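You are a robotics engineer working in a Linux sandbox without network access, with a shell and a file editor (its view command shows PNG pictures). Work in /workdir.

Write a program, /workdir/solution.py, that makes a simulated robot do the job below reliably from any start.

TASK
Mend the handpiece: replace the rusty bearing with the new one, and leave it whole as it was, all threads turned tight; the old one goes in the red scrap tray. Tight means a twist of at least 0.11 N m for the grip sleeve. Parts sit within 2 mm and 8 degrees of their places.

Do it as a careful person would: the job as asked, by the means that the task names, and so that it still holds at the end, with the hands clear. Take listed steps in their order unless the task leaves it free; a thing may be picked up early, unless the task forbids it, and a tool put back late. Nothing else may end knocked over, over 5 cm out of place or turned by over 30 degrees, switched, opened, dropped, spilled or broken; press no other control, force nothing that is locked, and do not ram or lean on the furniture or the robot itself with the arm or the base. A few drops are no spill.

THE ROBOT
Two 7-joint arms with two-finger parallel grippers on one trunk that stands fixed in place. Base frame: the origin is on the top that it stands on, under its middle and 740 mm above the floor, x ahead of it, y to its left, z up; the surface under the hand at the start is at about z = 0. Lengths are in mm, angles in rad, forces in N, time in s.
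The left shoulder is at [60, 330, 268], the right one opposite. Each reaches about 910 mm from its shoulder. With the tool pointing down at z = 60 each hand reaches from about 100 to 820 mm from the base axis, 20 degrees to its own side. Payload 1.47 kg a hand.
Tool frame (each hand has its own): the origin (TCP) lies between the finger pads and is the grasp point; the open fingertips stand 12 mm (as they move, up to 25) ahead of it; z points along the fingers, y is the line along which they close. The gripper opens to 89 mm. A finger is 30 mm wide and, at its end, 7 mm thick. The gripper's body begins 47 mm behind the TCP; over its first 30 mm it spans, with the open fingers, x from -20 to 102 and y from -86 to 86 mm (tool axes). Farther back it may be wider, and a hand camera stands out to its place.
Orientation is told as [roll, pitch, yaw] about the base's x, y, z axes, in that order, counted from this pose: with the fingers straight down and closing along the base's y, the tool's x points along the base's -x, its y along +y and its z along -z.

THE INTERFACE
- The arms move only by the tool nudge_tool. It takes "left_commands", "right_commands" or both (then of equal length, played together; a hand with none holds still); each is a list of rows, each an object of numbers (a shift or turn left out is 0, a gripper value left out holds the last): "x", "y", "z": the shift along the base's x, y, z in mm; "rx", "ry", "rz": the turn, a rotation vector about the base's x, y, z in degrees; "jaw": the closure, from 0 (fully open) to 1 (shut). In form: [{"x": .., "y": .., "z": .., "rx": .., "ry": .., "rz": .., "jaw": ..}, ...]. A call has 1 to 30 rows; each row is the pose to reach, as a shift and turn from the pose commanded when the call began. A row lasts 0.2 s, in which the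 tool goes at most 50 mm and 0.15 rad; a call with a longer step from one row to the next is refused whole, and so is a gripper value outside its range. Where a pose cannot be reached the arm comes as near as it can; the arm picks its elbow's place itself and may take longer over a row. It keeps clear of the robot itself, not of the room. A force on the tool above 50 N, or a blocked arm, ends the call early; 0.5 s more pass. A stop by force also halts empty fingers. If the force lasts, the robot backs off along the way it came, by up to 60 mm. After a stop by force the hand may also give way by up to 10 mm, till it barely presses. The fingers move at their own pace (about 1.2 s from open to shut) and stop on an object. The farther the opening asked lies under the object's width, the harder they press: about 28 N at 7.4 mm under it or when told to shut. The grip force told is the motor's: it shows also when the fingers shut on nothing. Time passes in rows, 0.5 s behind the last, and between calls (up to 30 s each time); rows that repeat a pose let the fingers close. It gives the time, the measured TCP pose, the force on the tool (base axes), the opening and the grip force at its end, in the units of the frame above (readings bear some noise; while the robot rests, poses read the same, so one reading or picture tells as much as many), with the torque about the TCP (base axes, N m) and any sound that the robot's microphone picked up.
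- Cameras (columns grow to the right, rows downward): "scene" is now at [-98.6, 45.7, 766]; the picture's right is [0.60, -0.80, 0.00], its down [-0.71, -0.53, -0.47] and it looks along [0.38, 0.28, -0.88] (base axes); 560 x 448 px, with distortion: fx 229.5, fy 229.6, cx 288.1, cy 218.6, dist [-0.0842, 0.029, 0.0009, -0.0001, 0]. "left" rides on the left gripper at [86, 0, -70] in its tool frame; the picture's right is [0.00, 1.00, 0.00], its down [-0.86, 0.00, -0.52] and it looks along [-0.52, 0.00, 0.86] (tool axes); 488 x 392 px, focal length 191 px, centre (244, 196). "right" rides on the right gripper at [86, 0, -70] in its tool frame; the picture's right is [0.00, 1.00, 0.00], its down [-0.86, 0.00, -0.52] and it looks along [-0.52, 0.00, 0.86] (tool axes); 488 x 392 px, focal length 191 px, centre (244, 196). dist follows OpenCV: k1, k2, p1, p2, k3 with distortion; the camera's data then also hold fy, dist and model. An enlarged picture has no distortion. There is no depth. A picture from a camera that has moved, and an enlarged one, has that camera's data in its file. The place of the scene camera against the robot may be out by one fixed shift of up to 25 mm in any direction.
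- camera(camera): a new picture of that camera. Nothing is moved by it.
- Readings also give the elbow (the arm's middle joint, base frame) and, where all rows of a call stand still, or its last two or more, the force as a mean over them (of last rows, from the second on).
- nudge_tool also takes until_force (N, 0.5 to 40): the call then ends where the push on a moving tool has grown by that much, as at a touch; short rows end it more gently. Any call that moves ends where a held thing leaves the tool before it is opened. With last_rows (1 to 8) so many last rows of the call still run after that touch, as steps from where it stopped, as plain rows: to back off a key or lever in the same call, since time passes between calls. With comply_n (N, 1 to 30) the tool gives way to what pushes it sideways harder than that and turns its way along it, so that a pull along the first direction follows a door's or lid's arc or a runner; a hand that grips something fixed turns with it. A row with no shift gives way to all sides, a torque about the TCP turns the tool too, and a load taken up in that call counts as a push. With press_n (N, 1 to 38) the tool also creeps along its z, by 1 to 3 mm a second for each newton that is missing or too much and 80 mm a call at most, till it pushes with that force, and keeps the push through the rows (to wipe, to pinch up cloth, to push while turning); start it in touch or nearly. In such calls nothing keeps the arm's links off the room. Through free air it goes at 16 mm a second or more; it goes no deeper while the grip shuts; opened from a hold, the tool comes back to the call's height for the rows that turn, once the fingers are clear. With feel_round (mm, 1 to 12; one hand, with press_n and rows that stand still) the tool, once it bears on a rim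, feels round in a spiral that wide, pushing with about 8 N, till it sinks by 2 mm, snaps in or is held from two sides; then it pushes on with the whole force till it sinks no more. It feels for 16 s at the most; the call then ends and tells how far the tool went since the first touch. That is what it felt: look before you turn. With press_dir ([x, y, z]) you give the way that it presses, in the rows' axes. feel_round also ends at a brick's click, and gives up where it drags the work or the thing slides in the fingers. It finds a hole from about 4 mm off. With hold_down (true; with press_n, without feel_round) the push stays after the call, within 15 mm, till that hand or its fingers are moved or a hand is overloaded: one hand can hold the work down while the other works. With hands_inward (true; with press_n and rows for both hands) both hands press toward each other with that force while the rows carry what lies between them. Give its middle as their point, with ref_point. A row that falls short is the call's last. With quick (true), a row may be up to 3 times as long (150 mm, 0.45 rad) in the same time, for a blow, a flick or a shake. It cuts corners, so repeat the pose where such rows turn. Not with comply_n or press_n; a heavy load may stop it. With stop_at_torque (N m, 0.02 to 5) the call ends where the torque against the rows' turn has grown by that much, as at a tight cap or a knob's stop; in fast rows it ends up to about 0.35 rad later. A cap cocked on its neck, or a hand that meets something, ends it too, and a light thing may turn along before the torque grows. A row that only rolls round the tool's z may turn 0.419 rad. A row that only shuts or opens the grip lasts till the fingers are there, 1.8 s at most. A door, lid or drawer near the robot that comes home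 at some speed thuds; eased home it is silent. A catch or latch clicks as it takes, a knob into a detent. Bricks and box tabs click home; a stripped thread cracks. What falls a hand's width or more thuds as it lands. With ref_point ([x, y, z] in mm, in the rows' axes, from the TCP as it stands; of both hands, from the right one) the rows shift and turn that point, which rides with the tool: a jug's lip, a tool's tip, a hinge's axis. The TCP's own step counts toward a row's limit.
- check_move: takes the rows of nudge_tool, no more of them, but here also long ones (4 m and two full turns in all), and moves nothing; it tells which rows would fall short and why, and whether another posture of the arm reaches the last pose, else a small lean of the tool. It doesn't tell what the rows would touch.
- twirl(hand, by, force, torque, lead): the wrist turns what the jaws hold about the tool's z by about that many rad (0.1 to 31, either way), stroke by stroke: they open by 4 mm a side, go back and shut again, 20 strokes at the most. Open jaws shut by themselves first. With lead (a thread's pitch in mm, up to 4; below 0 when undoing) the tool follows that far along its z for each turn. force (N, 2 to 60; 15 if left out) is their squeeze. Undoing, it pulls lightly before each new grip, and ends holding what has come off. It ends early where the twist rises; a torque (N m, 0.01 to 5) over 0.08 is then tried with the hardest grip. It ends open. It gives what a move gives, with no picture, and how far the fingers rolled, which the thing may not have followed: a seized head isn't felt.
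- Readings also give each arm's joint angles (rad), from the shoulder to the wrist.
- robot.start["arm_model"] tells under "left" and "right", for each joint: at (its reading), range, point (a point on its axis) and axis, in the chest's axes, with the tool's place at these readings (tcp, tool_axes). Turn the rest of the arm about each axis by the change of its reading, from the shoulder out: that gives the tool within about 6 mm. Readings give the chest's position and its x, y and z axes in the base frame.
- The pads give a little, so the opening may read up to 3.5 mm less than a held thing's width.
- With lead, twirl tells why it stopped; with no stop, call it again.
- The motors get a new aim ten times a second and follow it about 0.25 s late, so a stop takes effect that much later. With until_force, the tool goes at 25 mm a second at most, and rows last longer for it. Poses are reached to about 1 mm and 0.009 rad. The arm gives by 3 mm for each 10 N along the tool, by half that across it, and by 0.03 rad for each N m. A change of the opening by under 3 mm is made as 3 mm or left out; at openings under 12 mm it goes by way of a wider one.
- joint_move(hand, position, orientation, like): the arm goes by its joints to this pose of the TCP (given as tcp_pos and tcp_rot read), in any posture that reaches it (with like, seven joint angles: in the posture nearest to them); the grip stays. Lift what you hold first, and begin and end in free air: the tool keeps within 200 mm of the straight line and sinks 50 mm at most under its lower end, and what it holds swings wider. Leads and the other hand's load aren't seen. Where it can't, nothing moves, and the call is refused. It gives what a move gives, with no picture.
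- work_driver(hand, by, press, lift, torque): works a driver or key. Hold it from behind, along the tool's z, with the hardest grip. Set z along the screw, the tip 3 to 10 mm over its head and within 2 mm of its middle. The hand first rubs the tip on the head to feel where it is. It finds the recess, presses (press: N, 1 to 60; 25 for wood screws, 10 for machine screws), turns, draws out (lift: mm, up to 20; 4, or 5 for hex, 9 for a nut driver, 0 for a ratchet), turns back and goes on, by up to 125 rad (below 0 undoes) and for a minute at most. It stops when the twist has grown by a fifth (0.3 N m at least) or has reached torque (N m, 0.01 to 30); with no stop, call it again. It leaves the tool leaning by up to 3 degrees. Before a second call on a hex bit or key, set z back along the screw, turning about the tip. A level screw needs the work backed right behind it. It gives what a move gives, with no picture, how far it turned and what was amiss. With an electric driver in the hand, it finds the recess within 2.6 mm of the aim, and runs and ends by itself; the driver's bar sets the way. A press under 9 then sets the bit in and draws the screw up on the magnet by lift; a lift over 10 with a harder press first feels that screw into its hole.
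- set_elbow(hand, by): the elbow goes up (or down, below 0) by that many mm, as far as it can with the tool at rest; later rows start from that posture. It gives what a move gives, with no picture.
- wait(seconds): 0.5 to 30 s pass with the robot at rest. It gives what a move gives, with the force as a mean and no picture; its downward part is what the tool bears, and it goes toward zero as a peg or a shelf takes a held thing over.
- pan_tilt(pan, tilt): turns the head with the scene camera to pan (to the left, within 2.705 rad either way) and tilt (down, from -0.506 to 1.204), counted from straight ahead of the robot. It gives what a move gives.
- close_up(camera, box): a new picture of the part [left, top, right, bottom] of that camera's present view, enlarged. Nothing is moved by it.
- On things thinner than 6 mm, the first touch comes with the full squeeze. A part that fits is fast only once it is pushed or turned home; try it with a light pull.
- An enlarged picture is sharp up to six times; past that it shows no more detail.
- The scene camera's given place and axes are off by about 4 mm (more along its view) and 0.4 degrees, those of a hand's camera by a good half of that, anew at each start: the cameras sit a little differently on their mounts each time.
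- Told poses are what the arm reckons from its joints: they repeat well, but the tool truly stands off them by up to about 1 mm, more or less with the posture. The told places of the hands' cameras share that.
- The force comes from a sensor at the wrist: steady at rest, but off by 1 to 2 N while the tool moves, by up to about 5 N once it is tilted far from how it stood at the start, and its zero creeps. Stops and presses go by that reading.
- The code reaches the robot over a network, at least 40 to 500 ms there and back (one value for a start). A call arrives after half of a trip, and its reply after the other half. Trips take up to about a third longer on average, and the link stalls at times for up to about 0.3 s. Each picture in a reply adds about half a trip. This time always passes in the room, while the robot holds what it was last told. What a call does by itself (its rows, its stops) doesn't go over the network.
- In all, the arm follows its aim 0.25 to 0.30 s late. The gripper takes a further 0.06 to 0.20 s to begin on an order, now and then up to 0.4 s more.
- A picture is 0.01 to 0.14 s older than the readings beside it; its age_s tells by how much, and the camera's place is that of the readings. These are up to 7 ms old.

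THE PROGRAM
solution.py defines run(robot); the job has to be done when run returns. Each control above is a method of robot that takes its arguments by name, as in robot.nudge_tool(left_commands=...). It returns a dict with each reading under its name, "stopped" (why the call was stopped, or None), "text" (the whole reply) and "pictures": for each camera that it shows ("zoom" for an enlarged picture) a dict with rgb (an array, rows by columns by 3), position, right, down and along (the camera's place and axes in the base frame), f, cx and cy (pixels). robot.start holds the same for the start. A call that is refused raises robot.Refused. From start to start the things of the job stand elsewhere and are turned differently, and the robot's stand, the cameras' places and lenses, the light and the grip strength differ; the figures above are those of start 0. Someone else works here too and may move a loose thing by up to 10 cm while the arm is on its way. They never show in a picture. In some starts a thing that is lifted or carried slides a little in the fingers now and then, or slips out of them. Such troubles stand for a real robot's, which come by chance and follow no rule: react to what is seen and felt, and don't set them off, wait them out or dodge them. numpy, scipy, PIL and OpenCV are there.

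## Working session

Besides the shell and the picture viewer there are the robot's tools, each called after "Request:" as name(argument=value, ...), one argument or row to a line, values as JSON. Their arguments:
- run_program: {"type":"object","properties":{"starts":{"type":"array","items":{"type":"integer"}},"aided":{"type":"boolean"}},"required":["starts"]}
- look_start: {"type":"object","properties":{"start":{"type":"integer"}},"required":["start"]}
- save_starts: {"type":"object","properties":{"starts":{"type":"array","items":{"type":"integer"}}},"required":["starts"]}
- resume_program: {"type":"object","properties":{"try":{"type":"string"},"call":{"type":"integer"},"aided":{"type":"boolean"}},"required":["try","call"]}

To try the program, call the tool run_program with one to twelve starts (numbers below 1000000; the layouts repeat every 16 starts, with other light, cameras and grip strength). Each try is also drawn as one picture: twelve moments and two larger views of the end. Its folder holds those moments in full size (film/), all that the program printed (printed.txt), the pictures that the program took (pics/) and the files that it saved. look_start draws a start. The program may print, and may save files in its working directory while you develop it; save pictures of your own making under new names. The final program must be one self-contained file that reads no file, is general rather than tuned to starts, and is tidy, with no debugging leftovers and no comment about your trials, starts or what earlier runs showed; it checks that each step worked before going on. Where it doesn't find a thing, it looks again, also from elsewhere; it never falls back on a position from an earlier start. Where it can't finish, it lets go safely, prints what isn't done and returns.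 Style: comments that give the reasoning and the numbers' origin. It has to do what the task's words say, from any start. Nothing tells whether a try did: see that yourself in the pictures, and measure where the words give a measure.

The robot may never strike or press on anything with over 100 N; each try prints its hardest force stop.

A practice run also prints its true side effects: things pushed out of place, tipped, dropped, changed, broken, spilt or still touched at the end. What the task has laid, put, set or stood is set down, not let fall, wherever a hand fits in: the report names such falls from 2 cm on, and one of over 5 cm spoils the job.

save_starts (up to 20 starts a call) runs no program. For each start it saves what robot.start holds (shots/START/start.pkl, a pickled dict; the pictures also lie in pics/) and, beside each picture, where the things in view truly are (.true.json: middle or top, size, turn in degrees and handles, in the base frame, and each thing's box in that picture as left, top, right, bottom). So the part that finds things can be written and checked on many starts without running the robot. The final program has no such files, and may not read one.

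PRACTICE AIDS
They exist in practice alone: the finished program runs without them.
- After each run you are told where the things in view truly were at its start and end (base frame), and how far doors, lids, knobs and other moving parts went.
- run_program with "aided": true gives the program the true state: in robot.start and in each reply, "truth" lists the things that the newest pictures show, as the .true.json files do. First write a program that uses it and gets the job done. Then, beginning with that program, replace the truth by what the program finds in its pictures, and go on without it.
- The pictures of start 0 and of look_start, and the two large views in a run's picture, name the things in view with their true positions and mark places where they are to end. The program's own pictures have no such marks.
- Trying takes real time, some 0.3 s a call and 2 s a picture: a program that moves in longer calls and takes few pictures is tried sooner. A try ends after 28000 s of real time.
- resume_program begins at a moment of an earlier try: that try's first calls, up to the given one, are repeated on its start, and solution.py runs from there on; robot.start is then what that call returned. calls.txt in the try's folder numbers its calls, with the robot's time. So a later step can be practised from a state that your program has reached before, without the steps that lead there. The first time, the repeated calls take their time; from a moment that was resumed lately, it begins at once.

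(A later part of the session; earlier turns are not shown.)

```bash
cd /workdir; cat src/d_plan.py src/e_arm.py src/z_run.py; cat dev/lg.sh dev/dg.sh dev/build.sh dev/from.sh; cat /tmp/e.py | head -5; cat dev/ed.py
```

```text
class Plan:
    """A view laid out flat as a plan of the bench, 2 mm a cell, in colours relative to the bench's grey."""

    CELL = 2.0
    # Hue (the angle in the plane of log R/G and log B/G), least strength of colour, length, width.
    LOOKS = {'holder': (math.radians(180), 0.10, 60, 60),
             'board': (math.radians(-52), 0.25, 84, 76),
             'tray': (math.radians(0), 0.45, 90, 70)}

    def __init__(self, view, centre, half, height=8):
        ticks = np.arange(-half, half + 1, self.CELL)
        self.places = np.dstack(np.meshgrid(centre[0] + ticks, centre[1] + ticks, indexing='ij'))
        self.eye, self.height = view.eye, height
        ground = np.dstack([self.places, np.full(self.places.shape[:2], height)])
        pixels = view.project(ground)
        self.seen, self.hidden = view.inside(pixels), view.behind_fingers(ground)
        logs = np.log(cv2.GaussianBlur(sample(view.rgb, pixels), (0, 0), 1.0) + 4)
        fine = logs - cv2.GaussianBlur(logs, (0, 0), 1.5)
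        self.detail = np.sqrt(cv2.GaussianBlur((fine ** 2).mean(-1), (0, 0), 1.5))
        self.light = logs.mean(-1)
        # The bench is the brightest large thing in view, so the brighter cells give its grey.
        bright = self.seen & (self.light >= np.percentile(self.light[self.seen], 55))
        colour = logs[..., [0, 2]] - logs[..., 1:2]
        colour -= np.median(colour[bright], axis=0)
        self.light -= np.median(self.light[bright])
        self.hue, self.strength = np.arctan2(colour[..., 1], colour[..., 0]), np.linalg.norm(colour, axis=-1)
        self.tint = np.linalg.norm(cv2.GaussianBlur(colour, (0, 0), 2.5), axis=-1)

    def find(self, name, count=1):
        """The best places for a rectangle of the thing's colour and size with other colours around it."""
        hue, strength, length, width = self.LOOKS[name]
        like = (np.exp(-(wrap(self.hue - hue) / 0.35) ** 2) * np.minimum(self.strength / strength, 1) ** 2
                * self.seen * (self.light > -2.2)).astype(np.float32)
        x, y = np.meshgrid(*[np.arange(-36, 37) * self.CELL] * 2, indexing='ij')
        yaws, scores = np.radians(np.arange(0, 180, 7.5)), []
        for c, s in zip(np.cos(yaws), np.sin(yaws)):
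            outside = np.maximum(np.abs(c * x + s * y) - length / 2, np.abs(c * y - s * x) - width / 2)
            body, rim = outside < 0, (outside > 2) & (outside < 14)
            scores.append(cv2.filter2D(like, -1, body / body.sum() - rim / rim.sum(), borderType=cv2.BORDER_CONSTANT))
        score, yaw, found = np.max(scores, axis=0), yaws[np.argmax(scores, axis=0)], []
        for _ in range(count):
            cell = np.unravel_index(score.argmax(), score.shape)
            found.append(Pose(at(self.places[cell], 0), turn(yaw[cell] * UP), float(score[cell])))
            score[self.gap_to(self.places[cell]) < length] = -1
        return found

    def gap_to(self, place):
        return np.linalg.norm(self.places - place[:2], axis=-1)

    def clearance(self, free):
        """How far each cell lies from the nearest one that is not free."""
        return cv2.distanceTransform(np.pad(free, 1).astype(np.uint8), cv2.DIST_L2, 5)[1:-1, 1:-1] * self.CELL

    def bench(self, place):
        """The clearance on the bare bench around a place. The floor and the leaflet are as grey as the
        bench, so the faintest edge counts, and only what hangs together with the place."""
        faintest = 0.004 + 1.5 * np.percentile(self.detail[self.seen], 20)
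        clear = self.clearance(self.seen & (self.tint < 0.06) & (self.light > -1.4) & (self.detail < faintest))
        patches = cv2.connectedComponents((clear > 25).astype(np.uint8))[1]
        return clear * np.isin(patches, patches[(self.gap_to(place) < 140) & (patches > 0)])

    def things(self, known=()):
        """The cells that show a thing other than known upright cylinders (x, y, radius, height).

        A thing has colour or sharp edges; the hand's own shadow has neither.
        """
        things = self.seen & ~self.hidden & ((self.tint > 0.15) | (self.detail > 0.025))
        for x, y, radius, height in known:
            for z in np.arange(0, min(height, 0.7 * self.eye[2]) + 5, 10):
                scale = (self.eye[2] - self.height) / (self.eye[2] - z)
                things &= self.gap_to(self.eye[:2] + scale * ((x, y) - self.eye[:2])) > scale * radius + 4
        return things

    def gaps(self, known):
        """A function that tells how far points lie from such things, seen from above; below 0 within them."""
        things = self.things(known)
        cells = self.clearance(~things) - self.clearance(things)

        def look_up(points):
            index = np.round((points[:, :2] - self.places[0, 0]) / self.CELL).astype(int)
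            return cells[tuple(np.clip(index, 0, len(cells) - 1).T)]

        return look_up

    def specks(self, count, known):
        """The places of small things, those that stand alone first."""
        fresh = self.things(known)
        detail = np.minimum(self.detail, 0.04) * fresh
        score, found = (cv2.GaussianBlur(detail, (0, 0), 2) - cv2.GaussianBlur(detail, (0, 0), 8)) * fresh, []
        while len(found) < count and score.max() > 0.004:
            found.append(at(self.places[np.unravel_index(score.argmax(), score.shape)], 0))
            score[self.gap_to(found[-1]) < 18] = 0
        return found


# ------------------------------------------------------------------------------------------------
# Moving: one arm, with its hand and its camera.
# ------------------------------------------------------------------------------------------------

TOOL_DOWN = np.diag([-1.0, 1.0, -1.0])    # the tool's axes at roll, pitch and yaw 0
FULL_OPENING = 88.7
TCP = np.zeros(3)


def facing(bearing, lean=0.0):
    """The tool's axes with the camera's side toward a bearing, and the wrist leaning over to that side.

    Such a lean keeps the pads vertical, so they can still take an upright part.
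    """
    return turn((bearing - math.pi) * UP) @ TOOL_DOWN @ turn([0, -lean, 0])


def bearing_of(tool):
    return math.atan2(tool[0, 1], -tool[1, 1])


def lean_of(tool):
    return math.atan2(-tool[2, 0], -tool[2, 2])


class Arm:
    def __init__(self, robot, side):
        self.robot, self.side = robot, side
        self.sign = 1 if side == 'left' else -1
        self.shoulder = np.array(robot.start['arm_model'][side]['point'][0]) + robot.start['chest position']
        self.mount = np.zeros(6)    # the camera's mounting error: shift and turn in the tool's axes
        self.holding = 0.0          # the width of what the fingers hold
        self.spare = 6.0            # how far to keep from the limits of reach; it grows when one is met
        self.read(robot.start)
        self.forget_aim()
        picture = robot.start['pictures'][side]
        self.frame, self.focal = np.array(np.shape(picture['rgb'])[1::-1], float), picture['f']
        self.lens = (picture['position'] - self.tcp) @ self.tool
        self.lens_axes = self.tool.T @ np.array([picture['right'], picture['down'], picture['along']]).T

    def call(self, control, **arguments):
        try:
            return getattr(self.robot, control)(**arguments)
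        except self.robot.Refused as refusal:
            raise Trouble('%s was refused: %s' % (control, refusal)) from None

    def read(self, reply):
        self.reply = reply
        self.tcp = np.array(reply[self.side + '_tcp_pos'], float)
        self.tool = Rotation.from_euler('xyz', reply[self.side + '_tcp_rot']).as_matrix() @ TOOL_DOWN
        self.force = np.array(reply[self.side + '_force'], float)
        self.opening = reply[self.side + '_opening']
        self.joints = reply[self.side + '_joint angles']
        self.twist = reply[self.side + '_wrist_torque'][2]
        self.still = False
        return reply

    def heard(self, sound):
        return sound in str(self.reply.get('heard'))

    def fell_short(self):
        return 'out of reach' in self.reply['text']

    def emptied(self):
        return self.opening < self.holding - 2.5

    def forget_aim(self):
        """Rows count from the commanded pose, which is not told; start again from the reading."""
        self.aim, self.aim_tool, self.trust = self.tcp.copy(), self.tool.copy(), 1

    def do(self, control, **arguments):
        """Call one of the robot's own routines for this hand."""
        reply = self.read(self.call(control, hand=self.side, **arguments))
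        self.forget_aim()
        return reply

    def play(self, poses, opening=None, loaded=False, **options):
        """Go through poses [(place, axes), ...], one a row. Returns whether the last was reached."""
        rows = []
        for place, tool in poses:
            numbers = np.r_[place - self.aim, np.degrees(turn_vector(tool @ self.aim_tool.T))]
            rows.append(dict(zip(('x', 'y', 'z', 'rx', 'ry', 'rz'), numbers.tolist())))
            if opening is not None:
                rows[-1]['jaw'] = min(max(1 - opening / FULL_OPENING, 0.0), 1.0)
        reply = self.read(self.call('nudge_tool', **{self.side + '_commands': rows}, **options))
        if self.emptied():
            self.forget_aim()
            raise Trouble('the part has left the fingers')
        if self.fell_short() or reply['stopped']:
            self.spare = min(self.spare + 10 * self.fell_short(), 36)
            self.forget_aim()
            return False
        self.aim, self.aim_tool = np.array(poses[-1][0], float), poses[-1][1]
        self.still = len(rows) > 1 and rows[-1] == rows[-2]
        if not loaded:
            # The joints land up to 0.4 mm off their aim, differently each time: average that out.
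            # More than that in free air means that the aim was lost track of.
            self.trust = min(self.trust + 1, 5) if np.linalg.norm(self.tcp - self.aim) < 0.9 else 1
            self.aim += (self.tcp - self.aim) / self.trust
            self.aim_tool = turn(turn_vector(self.tool @ self.aim_tool.T) / self.trust) @ self.aim_tool
        return True

    def move(self, place, tool=None, point=TCP, step=30.0, rest=0, **options):
        """Take a point of the tool straight to a place, `step` mm a row, and stay for `rest` rows.

        Returns whether it got there.
        """
        tool = self.aim_tool if tool is None else tool
        while True:
            start = self.aim + self.aim_tool @ point
            shift, twist = place - start, turn_vector(tool @ self.aim_tool.T)
            count = math.ceil(max(np.linalg.norm(shift) / step, np.linalg.norm(twist) / 0.14, 1))
            shares = np.arange(1, min(count, 30 - rest) + 1) / count
            tools = [turn(share * twist) @ self.aim_tool for share in shares]
            poses = [(start + share * shift - axes @ point, axes) for share, axes in zip(shares, tools)]
            reached = self.play(poses + poses[-1:] * rest, **options)
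            if not reached or len(poses) == count:
                return reached

    def settle(self, place, tool=None, point=TCP, **options):
        """Go to a pose in free air, again if need be, till the reading agrees with it."""
        tool = self.aim_tool if tool is None else tool
        for _ in range(4):
            if not self.move(place, tool, point, rest=1, **options):
                raise Trouble('the hand was stopped on its way to %s' % np.round(place))
            if np.linalg.norm(self.tcp + self.tool @ point - place) < 0.45:
                break

    def polar(self, place):
        """The azimuth and the distance of a place from the shoulder."""
        return math.atan2(place[1] - self.shoulder[1], place[0] - self.shoulder[0]), apart(place, self.shoulder)

    def within_reach(self, place):
        """The place nearest to the one given that the upright hand reaches at travelling height."""
        azimuth, distance = self.polar(place)
        return at(self.shoulder + np.clip(distance, 170, 620) * toward(azimuth), 0)

    def strain(self, place, tool):
        """How far the wrist would stand outside the shell that it reaches, between the folded and the stretched arm.

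        By the arm's model the wrist is 247 mm behind the TCP and 76 mm aside, toward the shoulder.
        """
        behind = place - 247 * tool[:, 2] - self.shoulder
        along = behind @ tool[:, 2]
        distance = math.hypot(np.linalg.norm(behind - along * tool[:, 2]) - 76, along)
        return max(max(129 - distance, distance - 648) + self.spare, 0)

    def swing(self, place, tool, **options):
        """Go to a pose on an arc about the shoulder. So the hand never nears the arm's own base,
        and the wrist never rolls through its end stop, where the camera faces the shoulder."""
        def state(point, axes):
            azimuth, distance = self.polar(point)
            return np.array([azimuth, distance, point[2], wrap(bearing_of(axes) - azimuth), lean_of(axes)])

        start, end = state(self.aim, self.aim_tool), state(place, tool)
        start[3] = self.sign * self.joints[6] + wrap(start[3] - self.sign * self.joints[6])
        change = end - start
        length = np.linalg.norm([change[0] * max(start[1], end[1]), change[1], change[2]])
        count = math.ceil(max(length / 35, math.hypot(change[0] + change[3], change[4]) / 0.125, 1))
        poses = []
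        for share in np.arange(1, count + 1) / count:
            azimuth, distance, height, roll, lean = start + share * change
            poses.append((at(self.shoulder + distance * toward(azimuth), height), facing(azimuth + roll, lean)))
        if not all(self.play(poses[k:k + 30], **options) for k in range(0, count, 30)):
            raise Trouble('the hand was stopped on its way to %s' % np.round(place))

    def jump(self, place, bearing, lean=0.0):
        """Go by the joints to a pose high up, into the plain posture with the elbow on top."""
        azimuth = self.polar(place)[0]
        self.do('joint_move', position=[float(v) for v in place],
                orientation=Rotation.from_matrix(facing(bearing, lean) @ TOOL_DOWN).as_euler('xyz').tolist(),
                like=[-self.sign * azimuth, 0, 0, 1.5, 0, 1.6, self.sign * wrap(bearing - azimuth)])

    def load(self):
        """The weight that the hand bears, as a mean at rest."""
        self.read(self.call('wait', seconds=1.5))
        return -self.force[2]

    def fingers(self, opening):
        self.play([(self.aim, self.aim_tool)], opening, loaded=True)
        self.still = True

    def look(self, point=None, radius=None):
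        """A picture of what lies within a radius of a point, or of all that the camera sees."""
        if not self.still:
            self.move(self.aim, rest=1, loaded=True)    # the arm takes a moment to come to rest
        low, high = np.zeros(2), self.frame
        if point is not None:
            x, y, depth = ((point - self.tcp) @ self.tool - self.lens - self.mount[:3]) @ self.lens_axes
            scale = self.focal / max(depth, 20)
            half = self.frame * np.clip(scale * radius / self.frame[1], 1 / 12, 1 / 2)    # sharp up to 6 times
            low = np.clip(self.frame / 2 + scale * np.array([x, y]) - half, 0, self.frame - 2 * half)
            high = np.minimum(low + 2 * half, self.frame)
        return View(self.call('close_up', camera=self.side, box=np.r_[low, high].tolist())['pictures']['zoom'], self)


def run(robot):
    Job(robot).work()
#!/bin/sh
# lg.sh run [width] [T]: the log without plain moves (T: with truth)
grep -v '^  [lr] t.*w [0-9.]* $' /workdir/runs/$1/log.txt | grep -v "^   TRUE${3:+XX}" | grep -v '^  File\|^    \|^Traceback' | awk '/^view/{v=$2; next} {print (/^  /?"":"v" v " ") $0}' | cut -c1-${2:-300}
#!/bin/sh
# dg.sh RUN: digest of drops and recoveries
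python3 - "$1" <<'P'
import sys,re
v=0; last={}
for l in open('/workdir/runs/%s/log.txt'%sys.argv[1]):
    l=l.rstrip()
    if l.startswith('view '): v=l.split()[1]
    elif l.startswith('   TRUE'):
        for m in re.finditer(r'([a-z ]+) (\[.*?\]) tilt (\w+)',l[7:]): last[m.group(1).strip()]=m.group(2)+' t'+m.group(3)
    elif l.startswith('RESTING'):
        name=l[8:l.index(' [')]; m=re.match(r'RESTING (.*?) (\[.*?\]) (\[.*?\]) ([-\d.]+)',l)
        print('v'+v,'REST',name,[round(x) for x in eval(m.group(2))],m.group(3),m.group(4),'TRUE',last.get({'bur':'trimming bur','collar':'brass collar'}.get(name,name)))
    elif l.startswith(('@@','fallen','TROUBLE','Trace','EXC')) or 'Error' in l: print('v%s'%v,l[:130])
    elif 'passed its limit' in l or 'blocked' in l or 'out of reach' in l: print('   !!',l[:60],l[l.find('|'):][:130])
P
#!/bin/sh
# build.sh [extra files]: solution.py = src + dev hooks + extra
cd /workdir; cat src/[a-z]_*.py dev/footer.py "$@" dev/tail.py > solution.py; python3 -m pyflakes solution.py 2>/dev/null | grep -v redefin; python3 -m py_compile solution.py
#!/bin/sh
# from.sh RUN NN [extra]: build solution.py to resume at state NN of RUN; prints the call number
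cd /workdir; r=$1; n=$2; shift 2; echo "_FROM='/workdir/runs/$r/state_$n.pkl'" > /tmp/from.py; dev/build.sh /tmp/from.py "$@"; grep "#### state ${n#0} " runs/$r/log.txt
from ed import *
sub(G, '''                if self.held in self.mounted:
                    self.release()
                self.rise()
''', '''                self.rise()
def sub(f, a, b):
    f='/workdir/src/'+f; s=open(f).read(); assert s.count(a)==1, (f, a, s.count(a)); open(f,'w').write(s.replace(a,b))
def between(f, a, b, new):
    f='/workdir/src/'+f; s=open(f).read(); assert s.count(a)==1,(a,s.count(a)); i=s.index(a); j=s.index(b,i); open(f,'w').write(s[:i]+new+s[j:])
A,B,C,D,E,F,G='a_head.py','b_shapes.py','c_vision.py','d_plan.py','e_arm.py','f_job.py','g_steps.py'
```

```bash
cd /workdir; dev/lg.sh 054_start68 170 T | awk '/@@ cycle 5/{f=1} f' | head -120
```

```text
v124 @@ cycle 5 [-1.19, 0.2, 0.0]
v124 ==== step remove bur 5
v124 stance [330.83, 458.58, 58.0] 0.0 0.0 -0.0 30.0 30.0
v124 stance [215.06, 421.88, 120.0] 0.0 -0.0 -0.0 30.0 30
v125 axis [0.17, 0.07, -0.0] 0.58
v125 stance [215.3, 421.92, 120.0] 0.0 -0.0 -0.0 30.0 30
v126 height bur [0.14, -0.23, 142.41] 0.67
   TRUE trimming bur [215, 422, 170] tilt 1
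v126 ease 0.0 190.9:0.1(0) 192.2:0.3(0)
   TRUE trimming bur [215, 422, 190] tilt 1
   TRUE trimming bur [215, 422, 202] tilt 1
v126 stance [330.83, 458.58, 58.0] 0.0 -0.0 -0.0 29.97 29.97
   TRUE trimming bur [215, 422, 216] tilt 1
   TRUE trimming bur [332, 459, 216] tilt 1
   TRUE trimming bur [331, 459, 216] tilt 1
v127 board again [312.83, 464.58, 0.0] 0.9
v128 board fits [0.16, 0.19, 0.66, 0.16]
   TRUE trimming bur [332, 459, 216] tilt 1
v129 band 0.53 0.6
v129 held bur [0.01, -0.0, 47.9] 1.0 was [0.01, -0.0, 47.9]
   TRUE trimming bur [332, 459, 87] tilt 1
   TRUE trimming bur [331, 459, 68] tilt 1
v130 block [-0.2, -0.62, 0.0] 0.41
v131 band 0.53 0.63
v131 held bur [0.01, -0.0, 47.9] 1.0 was [0.01, -0.0, 47.9]
v132 tip [-2.16, -0.37, 0.0] 0.65
   TRUE trimming bur [333, 460, 56] tilt 1
   TRUE trimming bur [333, 460, 55] tilt 1
   TRUE trimming bur [333, 460, 56] tilt 1
   TRUE trimming bur [333, 460, 52] tilt 1
v132 entry bur [0.0, 0.0, 0.0] 26.0
   TRUE trimming bur [333, 460, 68] tilt 1
v133 band 1.12 0.44
v133 held bur [-2.15, 0.37, 47.9] 1.0 was [-2.15, 0.37, 47.9]
v134 tip [1.93, -0.15, 0.0] 0.91
   TRUE trimming bur [333, 459, 55] tilt 1
   TRUE trimming bur [334, 460, 55] tilt 1
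   TRUE trimming bur [333, 460, 52] tilt 1
v134 entry bur [2.26, 1.07, 0.0] 25.71
   TRUE trimming bur [333, 460, 68] tilt 1
v135 band 0.15 0.23
v135 held bur [-0.22, 0.52, 47.99] 1.0 was [-0.22, 0.52, 47.99]
v136 tip [-0.01, 0.32, 0.0] 0.69
   TRUE trimming bur [332, 461, 55] tilt 1
   TRUE trimming bur [332, 461, 52] tilt 1
v136 entry bur [0.19, 2.49, 0.0] 25.9
   TRUE trimming bur [332, 461, 68] tilt 1
v137 band 0.62 0.46
v137 held bur [-0.23, 0.2, 48.0] 1.0 was [-0.23, 0.2, 48.0]
   TRUE trimming bur [331, 461, 68] tilt 1
v138 tip [0.23, -0.23, -0.0] 0.71
   TRUE trimming bur [329, 461, 55] tilt 1
   TRUE trimming bur [328, 460, 55] tilt 1
   TRUE trimming bur [329, 461, 55] tilt 1
   TRUE trimming bur [329, 460, 52] tilt 1
v138 entry bur [-2.07, 1.41, 0.0] 25.8
   TRUE trimming bur [329, 460, 68] tilt 1
v139 band 0.44 0.34
v139 held bur [0.0, 0.43, 48.0] 1.0 was [0.0, 0.43, 48.0]
v140 tip [-0.3, -0.02, -0.0] 0.87
   TRUE trimming bur [329, 457, 55] tilt 1
   TRUE trimming bur [329, 458, 55] tilt 1
   TRUE trimming bur [329, 458, 52] tilt 1
v140 entry bur [-2.25, -1.09, 0.0] 25.7
   TRUE trimming bur [329, 458, 68] tilt 1
v141 band 0.6 0.45
v141 held bur [-0.3, 0.45, 48.0] 1.0 was [-0.3, 0.45, 48.0]
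v142 tip [-0.12, 0.04, -0.0] 0.7
   TRUE trimming bur [331, 457, 55] tilt 1
   TRUE trimming bur [331, 456, 55] tilt 1
   TRUE trimming bur [330, 456, 55] tilt 1
   TRUE trimming bur [331, 456, 55] tilt 1
   TRUE trimming bur [330, 456, 52] tilt 2
v142 entry bur [-0.17, -2.49, 0.0] 25.5
   TRUE trimming bur [330, 456, 68] tilt 2
v143 band 0.28 0.48
v143 held bur [-0.42, 0.4, 48.0] 1.0 was [-0.42, 0.4, 48.0]
v144 tip [-0.58, 0.45, 0.0] 0.78
   TRUE trimming bur [333, 458, 55] tilt 2
   TRUE trimming bur [334, 457, 55] tilt 2
   TRUE trimming bur [333, 458, 52] tilt 2
v144 entry bur [2.08, -1.39, 0.0] 25.71
   TRUE trimming bur [333, 457, 68] tilt 2
v145 band 0.44 0.48
v145 held bur [-1.0, -0.05, 47.99] 1.0 was [-1.0, -0.05, 47.99]
v146 tip [0.0, -0.2, 0.0] 0.82
   TRUE trimming bur [336, 462, 55] tilt 2
   TRUE trimming bur [336, 460, 55] tilt 2
   TRUE trimming bur [336, 461, 52] tilt 2
v146 entry bur [4.52, 2.14, 0.0] 25.9
   TRUE trimming bur [336, 460, 68] tilt 2
v147 band 0.48 0.45
v147 held bur [-1.0, 0.15, 48.0] 1.0 was [-1.0, 0.15, 48.0]
v148 tip [-0.0, -0.02, -0.0] 0.79
   TRUE trimming bur [334, 463, 55] tilt 2
   TRUE trimming bur [334, 463, 52] tilt 2
v148 entry bur [2.39, 4.39, 0.0] 25.91
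   TRUE trimming bur [333, 463, 68] tilt 2
v149 band 0.36 0.26
v149 held bur [-1.0, 0.16, 47.99] 1.0 was [-1.0, 0.16, 47.99]
v150 tip [-0.02, -0.02, -0.0] 0.77
   TRUE trimming bur [331, 464, 55] tilt 2
   TRUE trimming bur [330, 464, 55] tilt 2
   TRUE trimming bur [331, 464, 55] tilt 2
   TRUE trimming bur [330, 464, 52] tilt 3
v150 entry bur [-0.66, 4.96, 0.0] 25.91
   TRUE trimming bur [330, 464, 68] tilt 3
v151 band 0.21 0.49
v151 held bur [-1.02, 0.18, 47.99] 1.0 was [-1.02, 0.18, 47.99]
v152 tip [-0.59, 0.32, -0.0] 0.76
   TRUE trimming bur [328, 462, 55] tilt 3
   TRUE trimming bur [328, 462, 52] tilt 3
v152 entry bur [-3.45, 3.62, 0.0] 25.63
   TRUE trimming bur [329, 462, 68] tilt 3
v153 band 0.39 0.7
v153 held bur [-1.61, -0.14, 47.98] 1.0 was [-1.61, -0.14, 47.98]
v154 tip [-0.0, -0.3, 0.0] 0.73
   TRUE trimming bur [327, 460, 55] tilt 2
   TRUE trimming bur [327, 460, 52] tilt 2
v154 entry bur [-4.92, 0.89, 0.0] 25.51
```

```bash
cd /workdir; cat dev/footer.py; cat dev/ov.py
```

```text
# ---- development hooks ----
import pickle as _pk, time as _tm
_n = [0]
_log = open('log.txt', 'w')
def LOG(*a):
    _log.write(' '.join(str(np.round(x, 2).tolist()) if isinstance(x, (np.ndarray, float, np.floating)) else str(x) for x in a) + '\n'); _log.flush()
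_vinit = View.__init__
def _vi(self, picture, arm):
    _vinit(self, picture, arm)
    _n[0] += 1; self.id = _n[0]
    d = {k: picture[k] for k in ('position', 'right', 'down', 'along', 'f', 'cx', 'cy')}
    d.update(png=cv2.imencode('.png', np.asarray(picture['rgb'], np.uint8))[1], pose=(arm.tcp, arm.tool), w=arm.opening, mount=arm.mount.copy(), lens=(arm.lens, arm.lens_axes))
    _pk.dump(d, open('v%03d.pkl' % _n[0], 'wb'))
    LOG('view', _n[0])
View.__init__ = _vi
_read = Arm.read
def _rd(self, reply):
    _read(self, reply)
    txt = [l for l in reply.get('text', '').split('\n') if l.strip() and 'joints allow' not in l and 'force on the tool changed' not in l and not l.startswith(('time_s', 'left_', 'right_', 'chest', 'head pan'))]
    if not reply.get('pictures'):
        LOG('  %s t%.0f c%d' % (self.side[0], reply['time_s'], _calls[0]), self.tcp, 'b%.0f' % math.degrees(math.atan2(self.tool[1, 0], self.tool[0, 0])), 'tilt', (1000*self.tool[:2, 2]).round(), 'F', self.force, 'q137', np.array(self.joints)[[0, 2, 6]].round(1), 'w', self.opening, ' | '.join(txt)[:400])
    return reply
Arm.read = _rd
_truth = {}
def _tr(reply):
    out = []
    for t in reply.get('truth') or []:
        v = (tuple(t.get('centre', t.get('top', ()))), t.get('tilt'))
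        if t['name'] == 'grip sleeve' and _truth.get('turn') != t.get('yaw'): _truth['turn'] = t.get('yaw'); LOG('   TURN', {k: x for k, x in t.items() if k not in ('box', 'name')})
        if _truth.get(t['name']) != v: out.append('%s %s tilt %s' % (t['name'], list(map(int, v[0])), v[1]))
        _truth[t['name']] = v
    if out: LOG('   TRUE', '; '.join(out))
class _Spy:
    def __init__(s, r): s._r = r; s.n = 0; _tr(r.start)
    def __getattr__(s, k):
        f = getattr(s._r, k)
        if not callable(f) or k == 'Refused': return f
        def g(**kw):
            rep = f(**kw); s.n += 1; _calls[0] = s.n; _tr(rep); return rep
        return g
_calls = [0]
_fit = fit; _refine = refine; _depth = [0]; _fits = []
def _keep(views, pieces, pose):
    names = {id(v): k for k, v in globals().items() if isinstance(v, (Turned, Slab))}
    _fits.append(([getattr(v, 'id', 0) for v in views], [(names.get(id(s)), o) for s, o in pieces], pose.origin.copy(), pose.axes.copy(), pose.match))
    _pk.dump(_fits, open('fits.pkl', 'wb'))
def fit(view, pieces, pose, span):
    _depth[0] += 1
    try: r = _fit(view, pieces, pose, span)
    finally: _depth[0] -= 1
    _keep([view], pieces, r); return r
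def refine(views, pieces, *a, **k):
    r = _refine(views, pieces, *a, **k)
    if not _depth[0]: _keep(views, pieces, r[0])
    return r

_PARTS = {p.name: p for p in (BUR, CAP, SLEEVE, COLLAR, OLD, NEW)}
class _P(_pk.Pickler):
    def persistent_id(s, o):
        if isinstance(o, Part): return ('part', o.name)
        if isinstance(o, _Spy): return ('robot',)
        if isinstance(o, (Pose, Plan, Arm)): return ('obj', type(o).__name__, id(o), {k: v for k, v in o.__dict__.items() if k != 'reply'})
def KEEP(job, steps):
    with open('state_%02d.pkl' % len(steps), 'wb') as f: _P(f).dump(job.__dict__)
    LOG('#### state', len(steps), 'call', _calls[0], steps[0][0])
_FROM = None
def RESUME(job, steps):
    return steps if _FROM is None else steps[-int(_FROM[-6:-4]):]
_jinit = Job.__init__
def _ji(self, robot):
    if _FROM is None: return _jinit(self, robot)
    made = {}
    class U(_pk.Unpickler):
        def persistent_load(s, p):
            if p[0] == 'part': return _PARTS[p[1]]
            if p[0] == 'robot': return robot
            if p[2] not in made:
                o = made[p[2]] = object.__new__(globals()[p[1]]); o.__dict__.update(p[3])
            return made[p[2]]
    self.__dict__.update(U(open(_FROM, 'rb')).load())
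    self.arm.reply = {'stopped': None, 'text': ''}
Job.__init__ = _ji
_ji2 = Job.__init__
def _ji3(self, robot):
    _ji2(self, robot)
    if _FROM and 'back' not in self.__dict__: self.back = self.axis[0] + 214; self.lost_at = None
    for a in self.arms: a.__dict__.setdefault('holding', 0.0)
Job.__init__ = _ji3
_ji8 = Job.__init__
def _ji9(self, robot):
    _ji8(self, robot)
    self.__dict__.setdefault('barred', []); self.__dict__.setdefault('laying', None); self.__dict__.setdefault('tray_tries', 2)
    for a in self.arms: a.__dict__.setdefault('spare', 5.0)
    for p in (self.stand, self.board, self.tray):
        if p is not None: p.__dict__.setdefault('frame', p.axes); p.__dict__.setdefault('tilt', 0.0)
Job.__init__ = _ji9
"""ov.py run scale view...: overlays of the last (or best) fit made on each view"""
from lib import *
import sys
run=sys.argv[1]; sc=float(sys.argv[2]); d=sorted(glob.glob('/workdir/runs/%s*'%run))[0]; F=L(d+'/fits.pkl'); ims=[]
for a in sys.argv[3:]:
    n=int(a.rstrip('f')); v=LV(run,n); fs=[f for f in F if f[0]==[n]]
    items=[]
    if fs:
        f=fs[-1] if len(fs)<3 else max(fs,key=lambda f:f[4])
        items=[([(globals()[s],o) for s,o in f[1] if s],Pose(f[2],f[3]))]
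    ims.append(draw(v,items,sc,crop=not a.endswith('f'),tag='%s %d %.2f'%(run,n,f[4] if fs else 0)))
sheet(ims)
```

```bash
cd /workdir; ./py dev/ov.py 054_start68 1.0 132f 134f 136f 138f 126f 129f
```

```text
Traceback (most recent call last):
  File "/workdir/dev/ov.py", line 11, in <module>
    ims.append(draw(v,items,sc,crop=not a.endswith('f'),tag='%s %d %.2f'%(run,n,f[4] if fs else 0)))
               ~~~~^^^^^^^^^^^^^^^^^^^^^^^^^^^^^^^^^^^^^^^^^^^^^^^^^^^^^^^^^^^^^^^^^^^^^^^^^^^^^^^^
  File "/workdir/dev/lib.py", line 18, in draw
    e=pose.edges(pieces,view)
  File "<string>", line 251, in edges
ValueError: need at least one array to concatenate
```

View /workdir/pics/m.png

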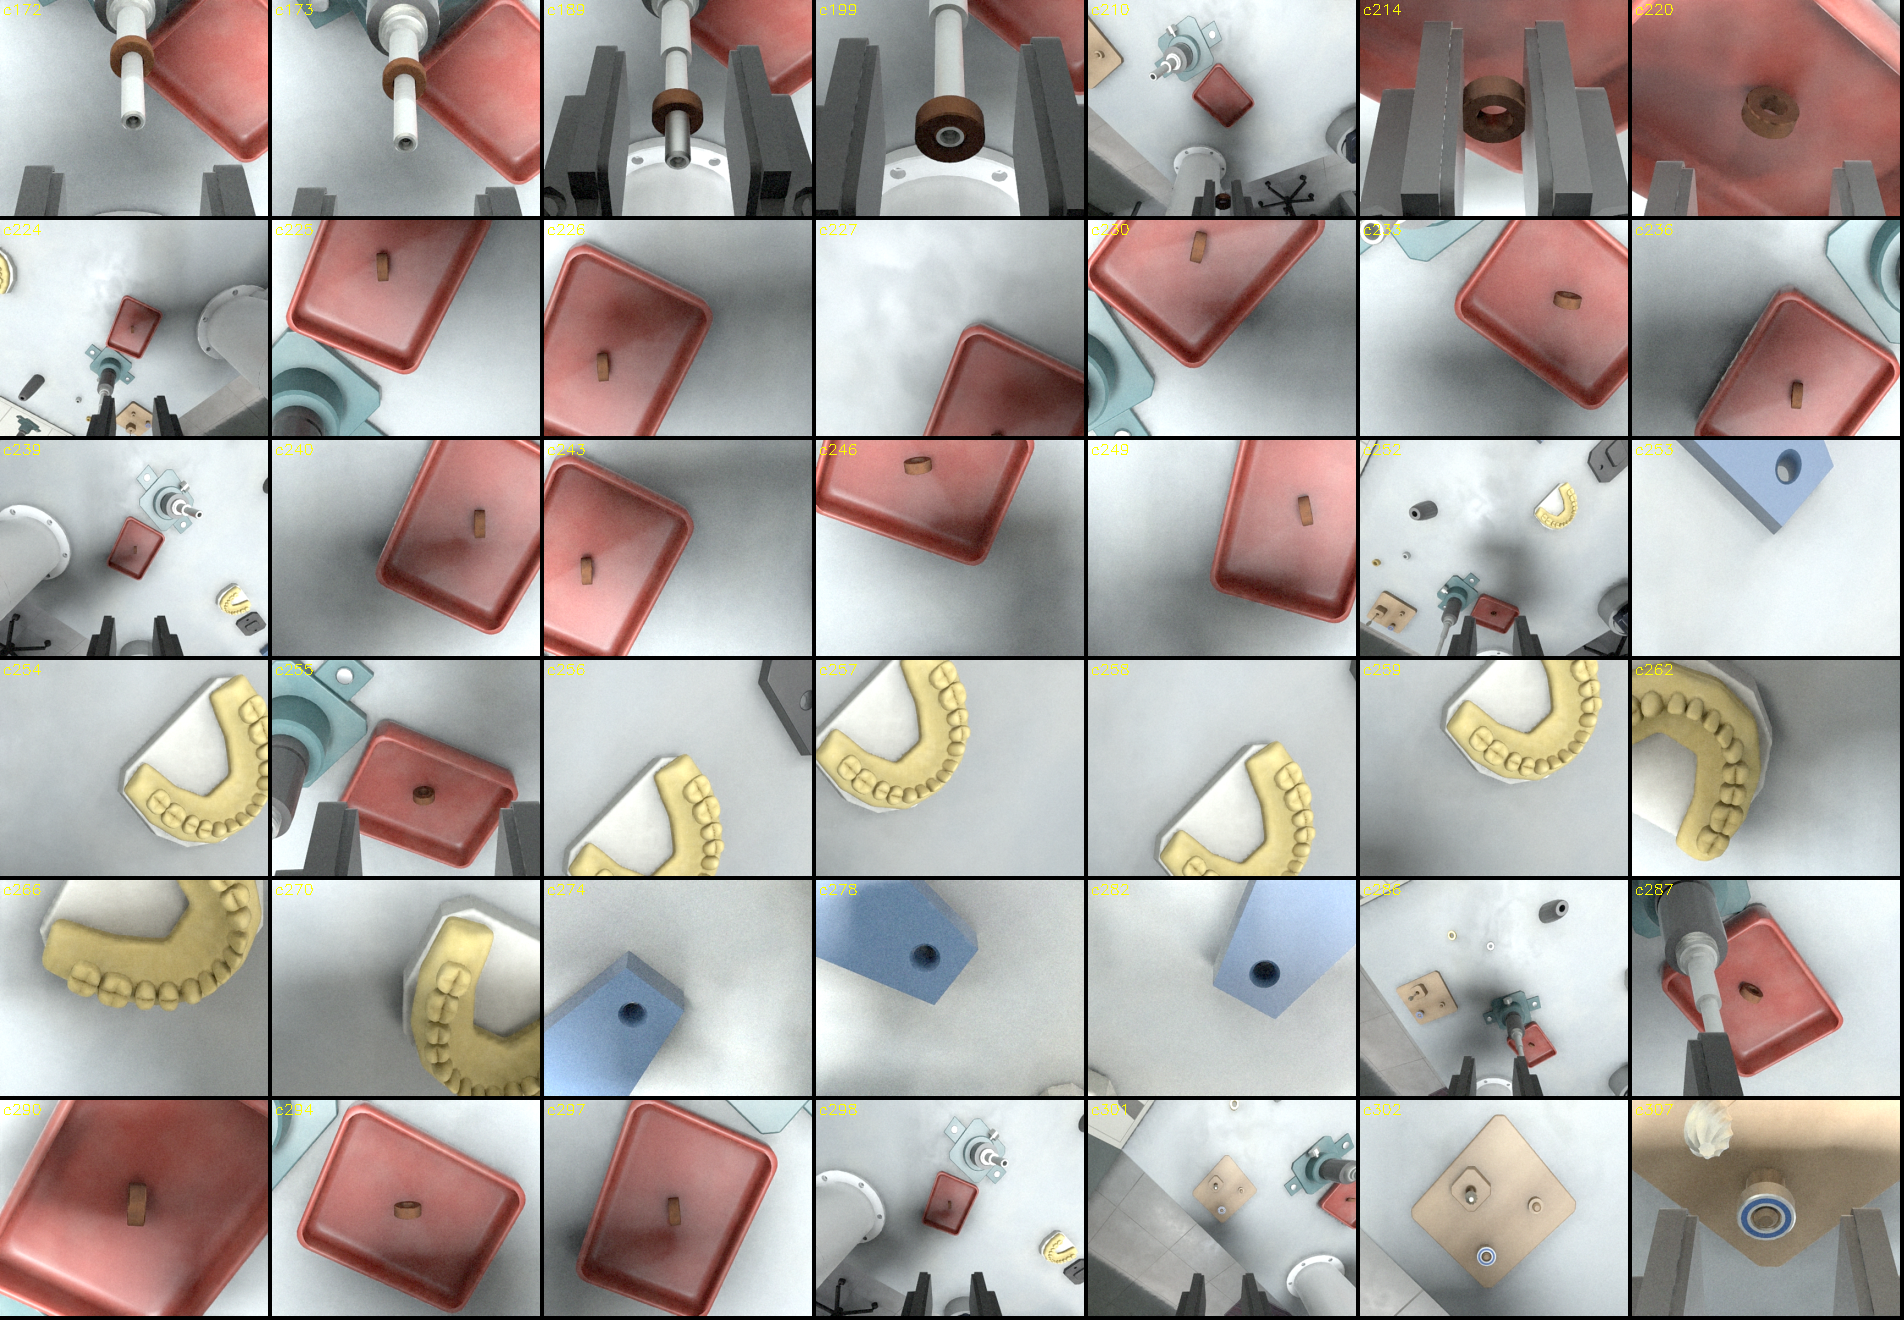

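```bash
cd /workdir; sed -i 's/        items=\[(\[(globals()\[s\],o) for s,o in f\[1\] if s\],Pose(f\[2\],f\[3\]))\]/        items=[([(globals()[s or "CUTTER"],o) for s,o in f[1]],Pose(f[2],f[3]))]/' dev/ov.py; ./py dev/ov.py 054_start68 1.0 132f 134f 136f 138f 126f 129f
```

```text
(no output)
```

View /workdir/pics/m.png

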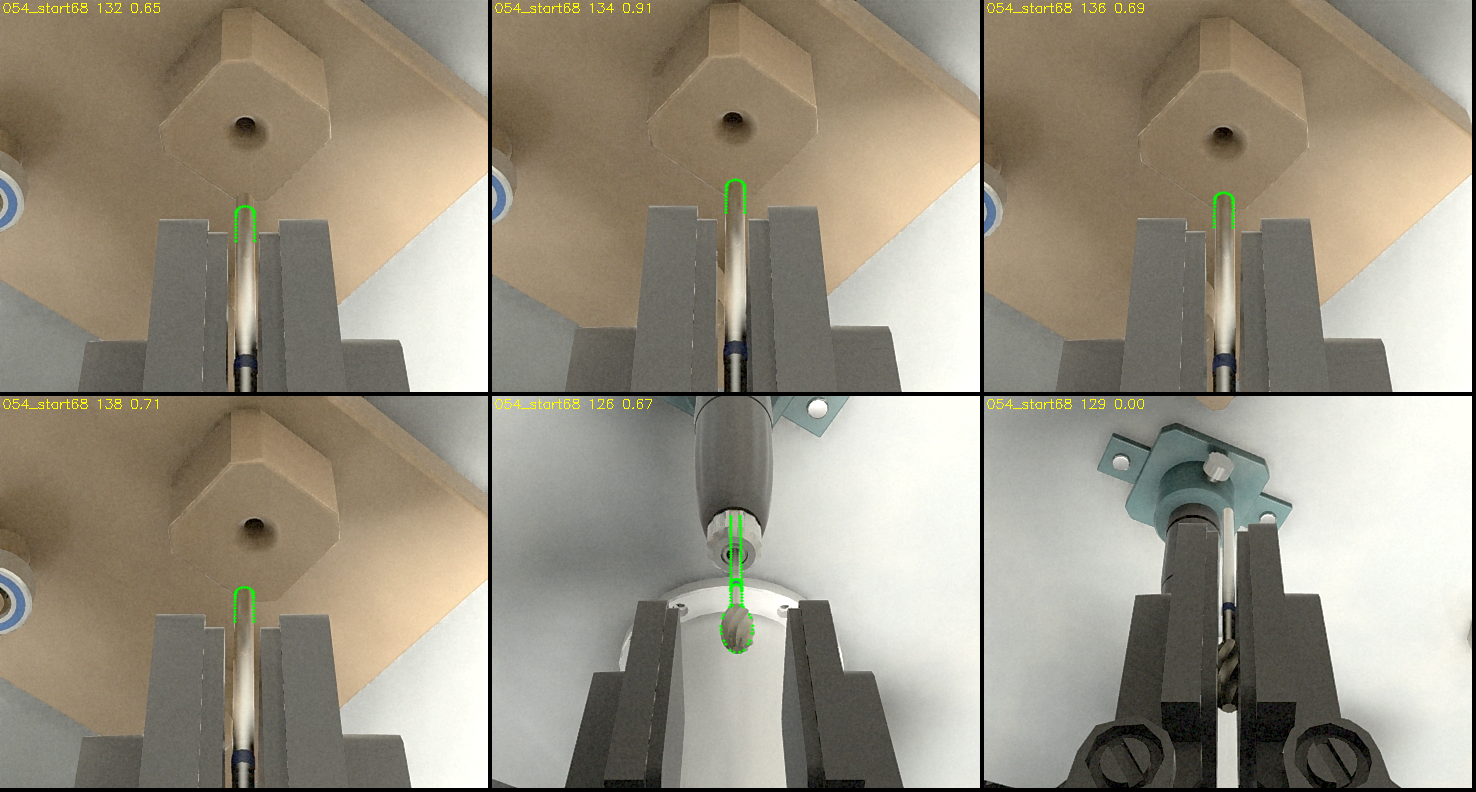

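```bash
cd /workdir; cat > /tmp/tips.py <<'E'
import glob,re
for where in 'ri':
  print('=====',{'r':'block','i':'spindle'}[where])
  for d in sorted(glob.glob('/workdir/runs/054_*')):
    step='';first=False;out=[];cyc=0;v=0
    for l in open(d+'/log.txt'):
        if l.startswith('view'): v=l.split()[1]
        if l.startswith('@@ cycle'): cyc=int(l.split()[2])
        if l.startswith('==== step'): step=l.split()[2][0]; first=True
        if l.startswith('tip') and first and step==where:
            m=re.findall(r'[-\d.]+',l[4:]); out.append('v%s(%s,%s)%s'%(v,m[0],m[1],m[3]))
        if l.startswith('entry') and first and step==where:
            out[-1]+= ' ok' if l.split()[-1]=='None' else ' HIT' if (where=='r' or cyc%2==0) else ' hit'; first=False
    print(d[-2:],' | '.join(out))
E
python3 /tmp/tips.py
```

```text
===== block
32 v19(0.09,-0.4)0.92 ok | v36(0.42,0.1)0.88 ok | v61(0.16,-0.04)0.85 ok | v78(-0.08,-0.04)0.79 ok | v95(0.25,-0.37)1.0 ok | v112(0.22,-0.25)0.96 ok
57 v18(-0.07,-0.14)0.85 ok | v35(-0.72,0.45)0.67 ok | v62(1.22,-0.12)0.69 ok | v79(0.05,-0.1)0.95 ok | v113(-0.25,0.52)0.76 ok | v130(3.26,0.45)0.87 HIT
64 v19(0.52,-0.71)1.0 ok | v36(-0.03,-0.13)0.76 ok | v89(0.45,0.22)0.61 ok | v106(0.07,-0.12)0.82 ok | v131(-0.01,0.21)0.86 ok | v148(0.06,0.22)0.76 ok
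65 v19(0.14,0.2)0.51 ok | v36(0.21,-0.3)0.45 ok | v82(-0.02,1.7)0.46 ok | v99(-2.43,0.16)0.61 HIT
68 v19(-0.46,-0.23)0.87 ok | v36(-0.07,-0.17)0.88 ok | v65(-3.42,-0.51)0.6 HIT | v90(0.05,-0.25)0.84 ok | v115(0.07,0.29)0.49 ok | v132(-2.16,-0.37)0.65 HIT | v172(-1.16,0.12)0.67 ok
72 v19(1.24,-2.19)0.54 ok | v36(0.76,-1.95)0.51 HIT | v81(1.72,-0.47)0.65 ok | v98(1.33,0.33)0.7 ok | v115(1.02,0.62)0.63 ok | v132(-3.21,0.47)0.59 ok
73 v18(-1.04,0.41)0.52 ok | v35(-0.17,-0.69)0.79 ok | v76(-0.07,-1.25)0.76 ok | v93(0.24,0.63)0.82 ok | v115(0.18,0.2)0.85 ok | v132(0.12,0.33)0.84 ok
76 v19(-3.12,0.19)0.45 ok | v36(0.21,0.43)0.71 ok | v53(-1.05,-0.28)0.61 ok | v70(0.53,-0.43)0.71 ok | v97(-3.06,0.11)0.6 HIT | v145(0.17,-0.29)0.72 ok
79 v19(0.0,-0.14)0.77 ok | v36(0.16,-0.24)0.54 ok | v53(-3.37,-0.28)0.62 HIT | v78(0.42,-0.06)0.78 ok | v95(0.16,-0.11)0.49 ok | v112(-0.26,0.5)0.58 ok
81 v19(-2.69,0.36)0.67 HIT | v48(-2.59,-0.08)0.55 ok | v96(-2.61,-0.04)0.53 ok | v113(-0.81,1.41)0.49 ok | v145(-1.39,2.83)0.52 ok | v162(-2.32,-0.37)0.57 ok
84 v19(-2.9,-0.48)0.58 ok | v36(0.02,0.17)0.66 ok | v84(-0.64,-2.19)0.62 HIT | v119(-0.36,0.81)0.59 ok | v155(0.09,-0.24)0.63 ok | v172(-0.97,0.53)0.6 ok
89 v18(-0.41,-0.09)0.68 ok | v35(-0.14,0.25)0.85 ok | v52(-0.03,-0.14)0.86 ok | v69(-1.8,-0.18)0.71 HIT | v94(0.34,-0.96)0.71 ok | v111(-0.06,0.45)0.92 ok
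===== spindle
32 v26(-2.6,0.23)0.53 ok | v43(-0.78,-0.19)0.64 hit | v68(-0.21,0.63)0.54 ok | v85(-0.84,-0.13)0.5 ok | v102(-2.76,0.08)0.5 ok | v119(0.1,0.41)0.52 ok
57 v25(-0.26,0.62)0.82 ok | v42(-0.2,-0.34)0.8 hit | v69(-0.09,-0.04)0.9 ok | v86(-0.06,-0.25)0.78 hit | v120(-0.42,-0.65)0.66 ok | v139(0.2,0.56)0.85 hitTraceback (most recent call last):
  File "/tmp/tips.py", line 11, in <module>
    m=re.findall(r'[-\d.]+',l[4:]); out.append('v%s(%s,%s)%s'%(v,m[0],m[1],m[3]))
                                                                           ~^^^
IndexError: list index out of range
```

```bash
cd /workdir; sed -i "s/l.startswith('tip')/l.startswith('tip ')/" /tmp/tips.py; python3 /tmp/tips.py | sed -n '/spindle/,$p'
```

```text
===== spindle
32 v26(-2.6,0.23)0.53 ok | v43(-0.78,-0.19)0.64 hit | v68(-0.21,0.63)0.54 ok | v85(-0.84,-0.13)0.5 ok | v102(-2.76,0.08)0.5 ok | v119(0.1,0.41)0.52 ok
57 v25(-0.26,0.62)0.82 ok | v42(-0.2,-0.34)0.8 hit | v69(-0.09,-0.04)0.9 ok | v86(-0.06,-0.25)0.78 hit | v120(-0.42,-0.65)0.66 ok | v139(0.2,0.56)0.85 hit
64 v26(-2.79,0.21)0.56 ok | v43(-1.44,0.2)0.62 hit | v78(0.88,-0.04)0.93 hit | v96(-2.6,0.16)0.59 ok | v113(-0.61,0.6)0.71 hit | v138(-0.58,0.29)0.71 ok | v155(-0.65,0.34)0.7 hit
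65 v26(-0.08,0.02)0.88 ok | v43(-0.22,-0.27)0.71 hit | v89(-0.33,0.11)0.88 ok
68 v26(-0.91,-1.16)0.92 ok | v43(-0.9,-0.17)0.9 hit | v80(-0.79,-0.5)0.99 ok | v97(-0.54,-0.02)0.92 hit | v122(-0.32,0.36)0.95 ok | v179(-0.53,-0.27)1.0 hit
72 v26(-0.11,-0.12)1.0 ok | v45(-0.07,-0.55)1.0 hit | v88(-0.92,-0.42)0.92 ok | v105(-0.22,-0.26)0.97 hit | v122(-0.41,0.01)0.99 ok | v139(0.12,-0.22)1.0 hit
73 v25(0.3,0.09)0.98 ok | v42(-0.05,0.49)0.97 hit | v83(-0.34,0.16)0.96 ok | v100(-0.38,-0.58)0.93 hit | v122(-0.17,0.31)0.92 ok | v139(0.34,0.25)0.94 hit
76 v26(-0.1,-0.75)1.0 ok | v43(-0.26,-0.29)0.97 hit | v60(-0.21,-0.53)1.0 ok | v77(-0.4,-0.39)0.96 hit | v134(0.01,0.15)1.0 ok | v152(-0.25,-0.55)0.97 hit
79 v26(-0.02,-0.07)0.71 ok | v43(-0.57,0.03)0.59 ok | v68(-0.99,-0.21)0.64 ok | v85(-0.82,0.03)0.66 ok | v102(-0.3,0.18)0.52 ok | v119(-0.39,0.93)0.7 hit
81 v38(-0.62,-1.08)0.73 ok | v55(-0.47,-0.57)0.98 hit | v103(-0.53,0.02)1.0 ok | v120(-0.59,-0.21)1.0 hit | v152(-0.79,-0.39)0.97 ok | v169(-0.31,-0.18)1.0 hit
84 v26(-0.44,1.62)0.87 ok | v43(-0.83,-0.14)0.93 hit | v101(-0.69,-0.14)0.81 HIT | v126(-0.29,-0.08)0.73 hit | v162(-0.71,-0.54)0.87 ok | v179(-0.28,0.78)0.91 hit
89 v25(-0.29,0.04)0.99 ok | v42(-0.03,0.14)0.85 hit | v59(-0.89,0.38)0.9 ok | v84(-0.23,0.49)0.88 hit | v101(-0.41,-0.0)0.89 HIT | v121(-0.58,0.02)0.43 hit
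```

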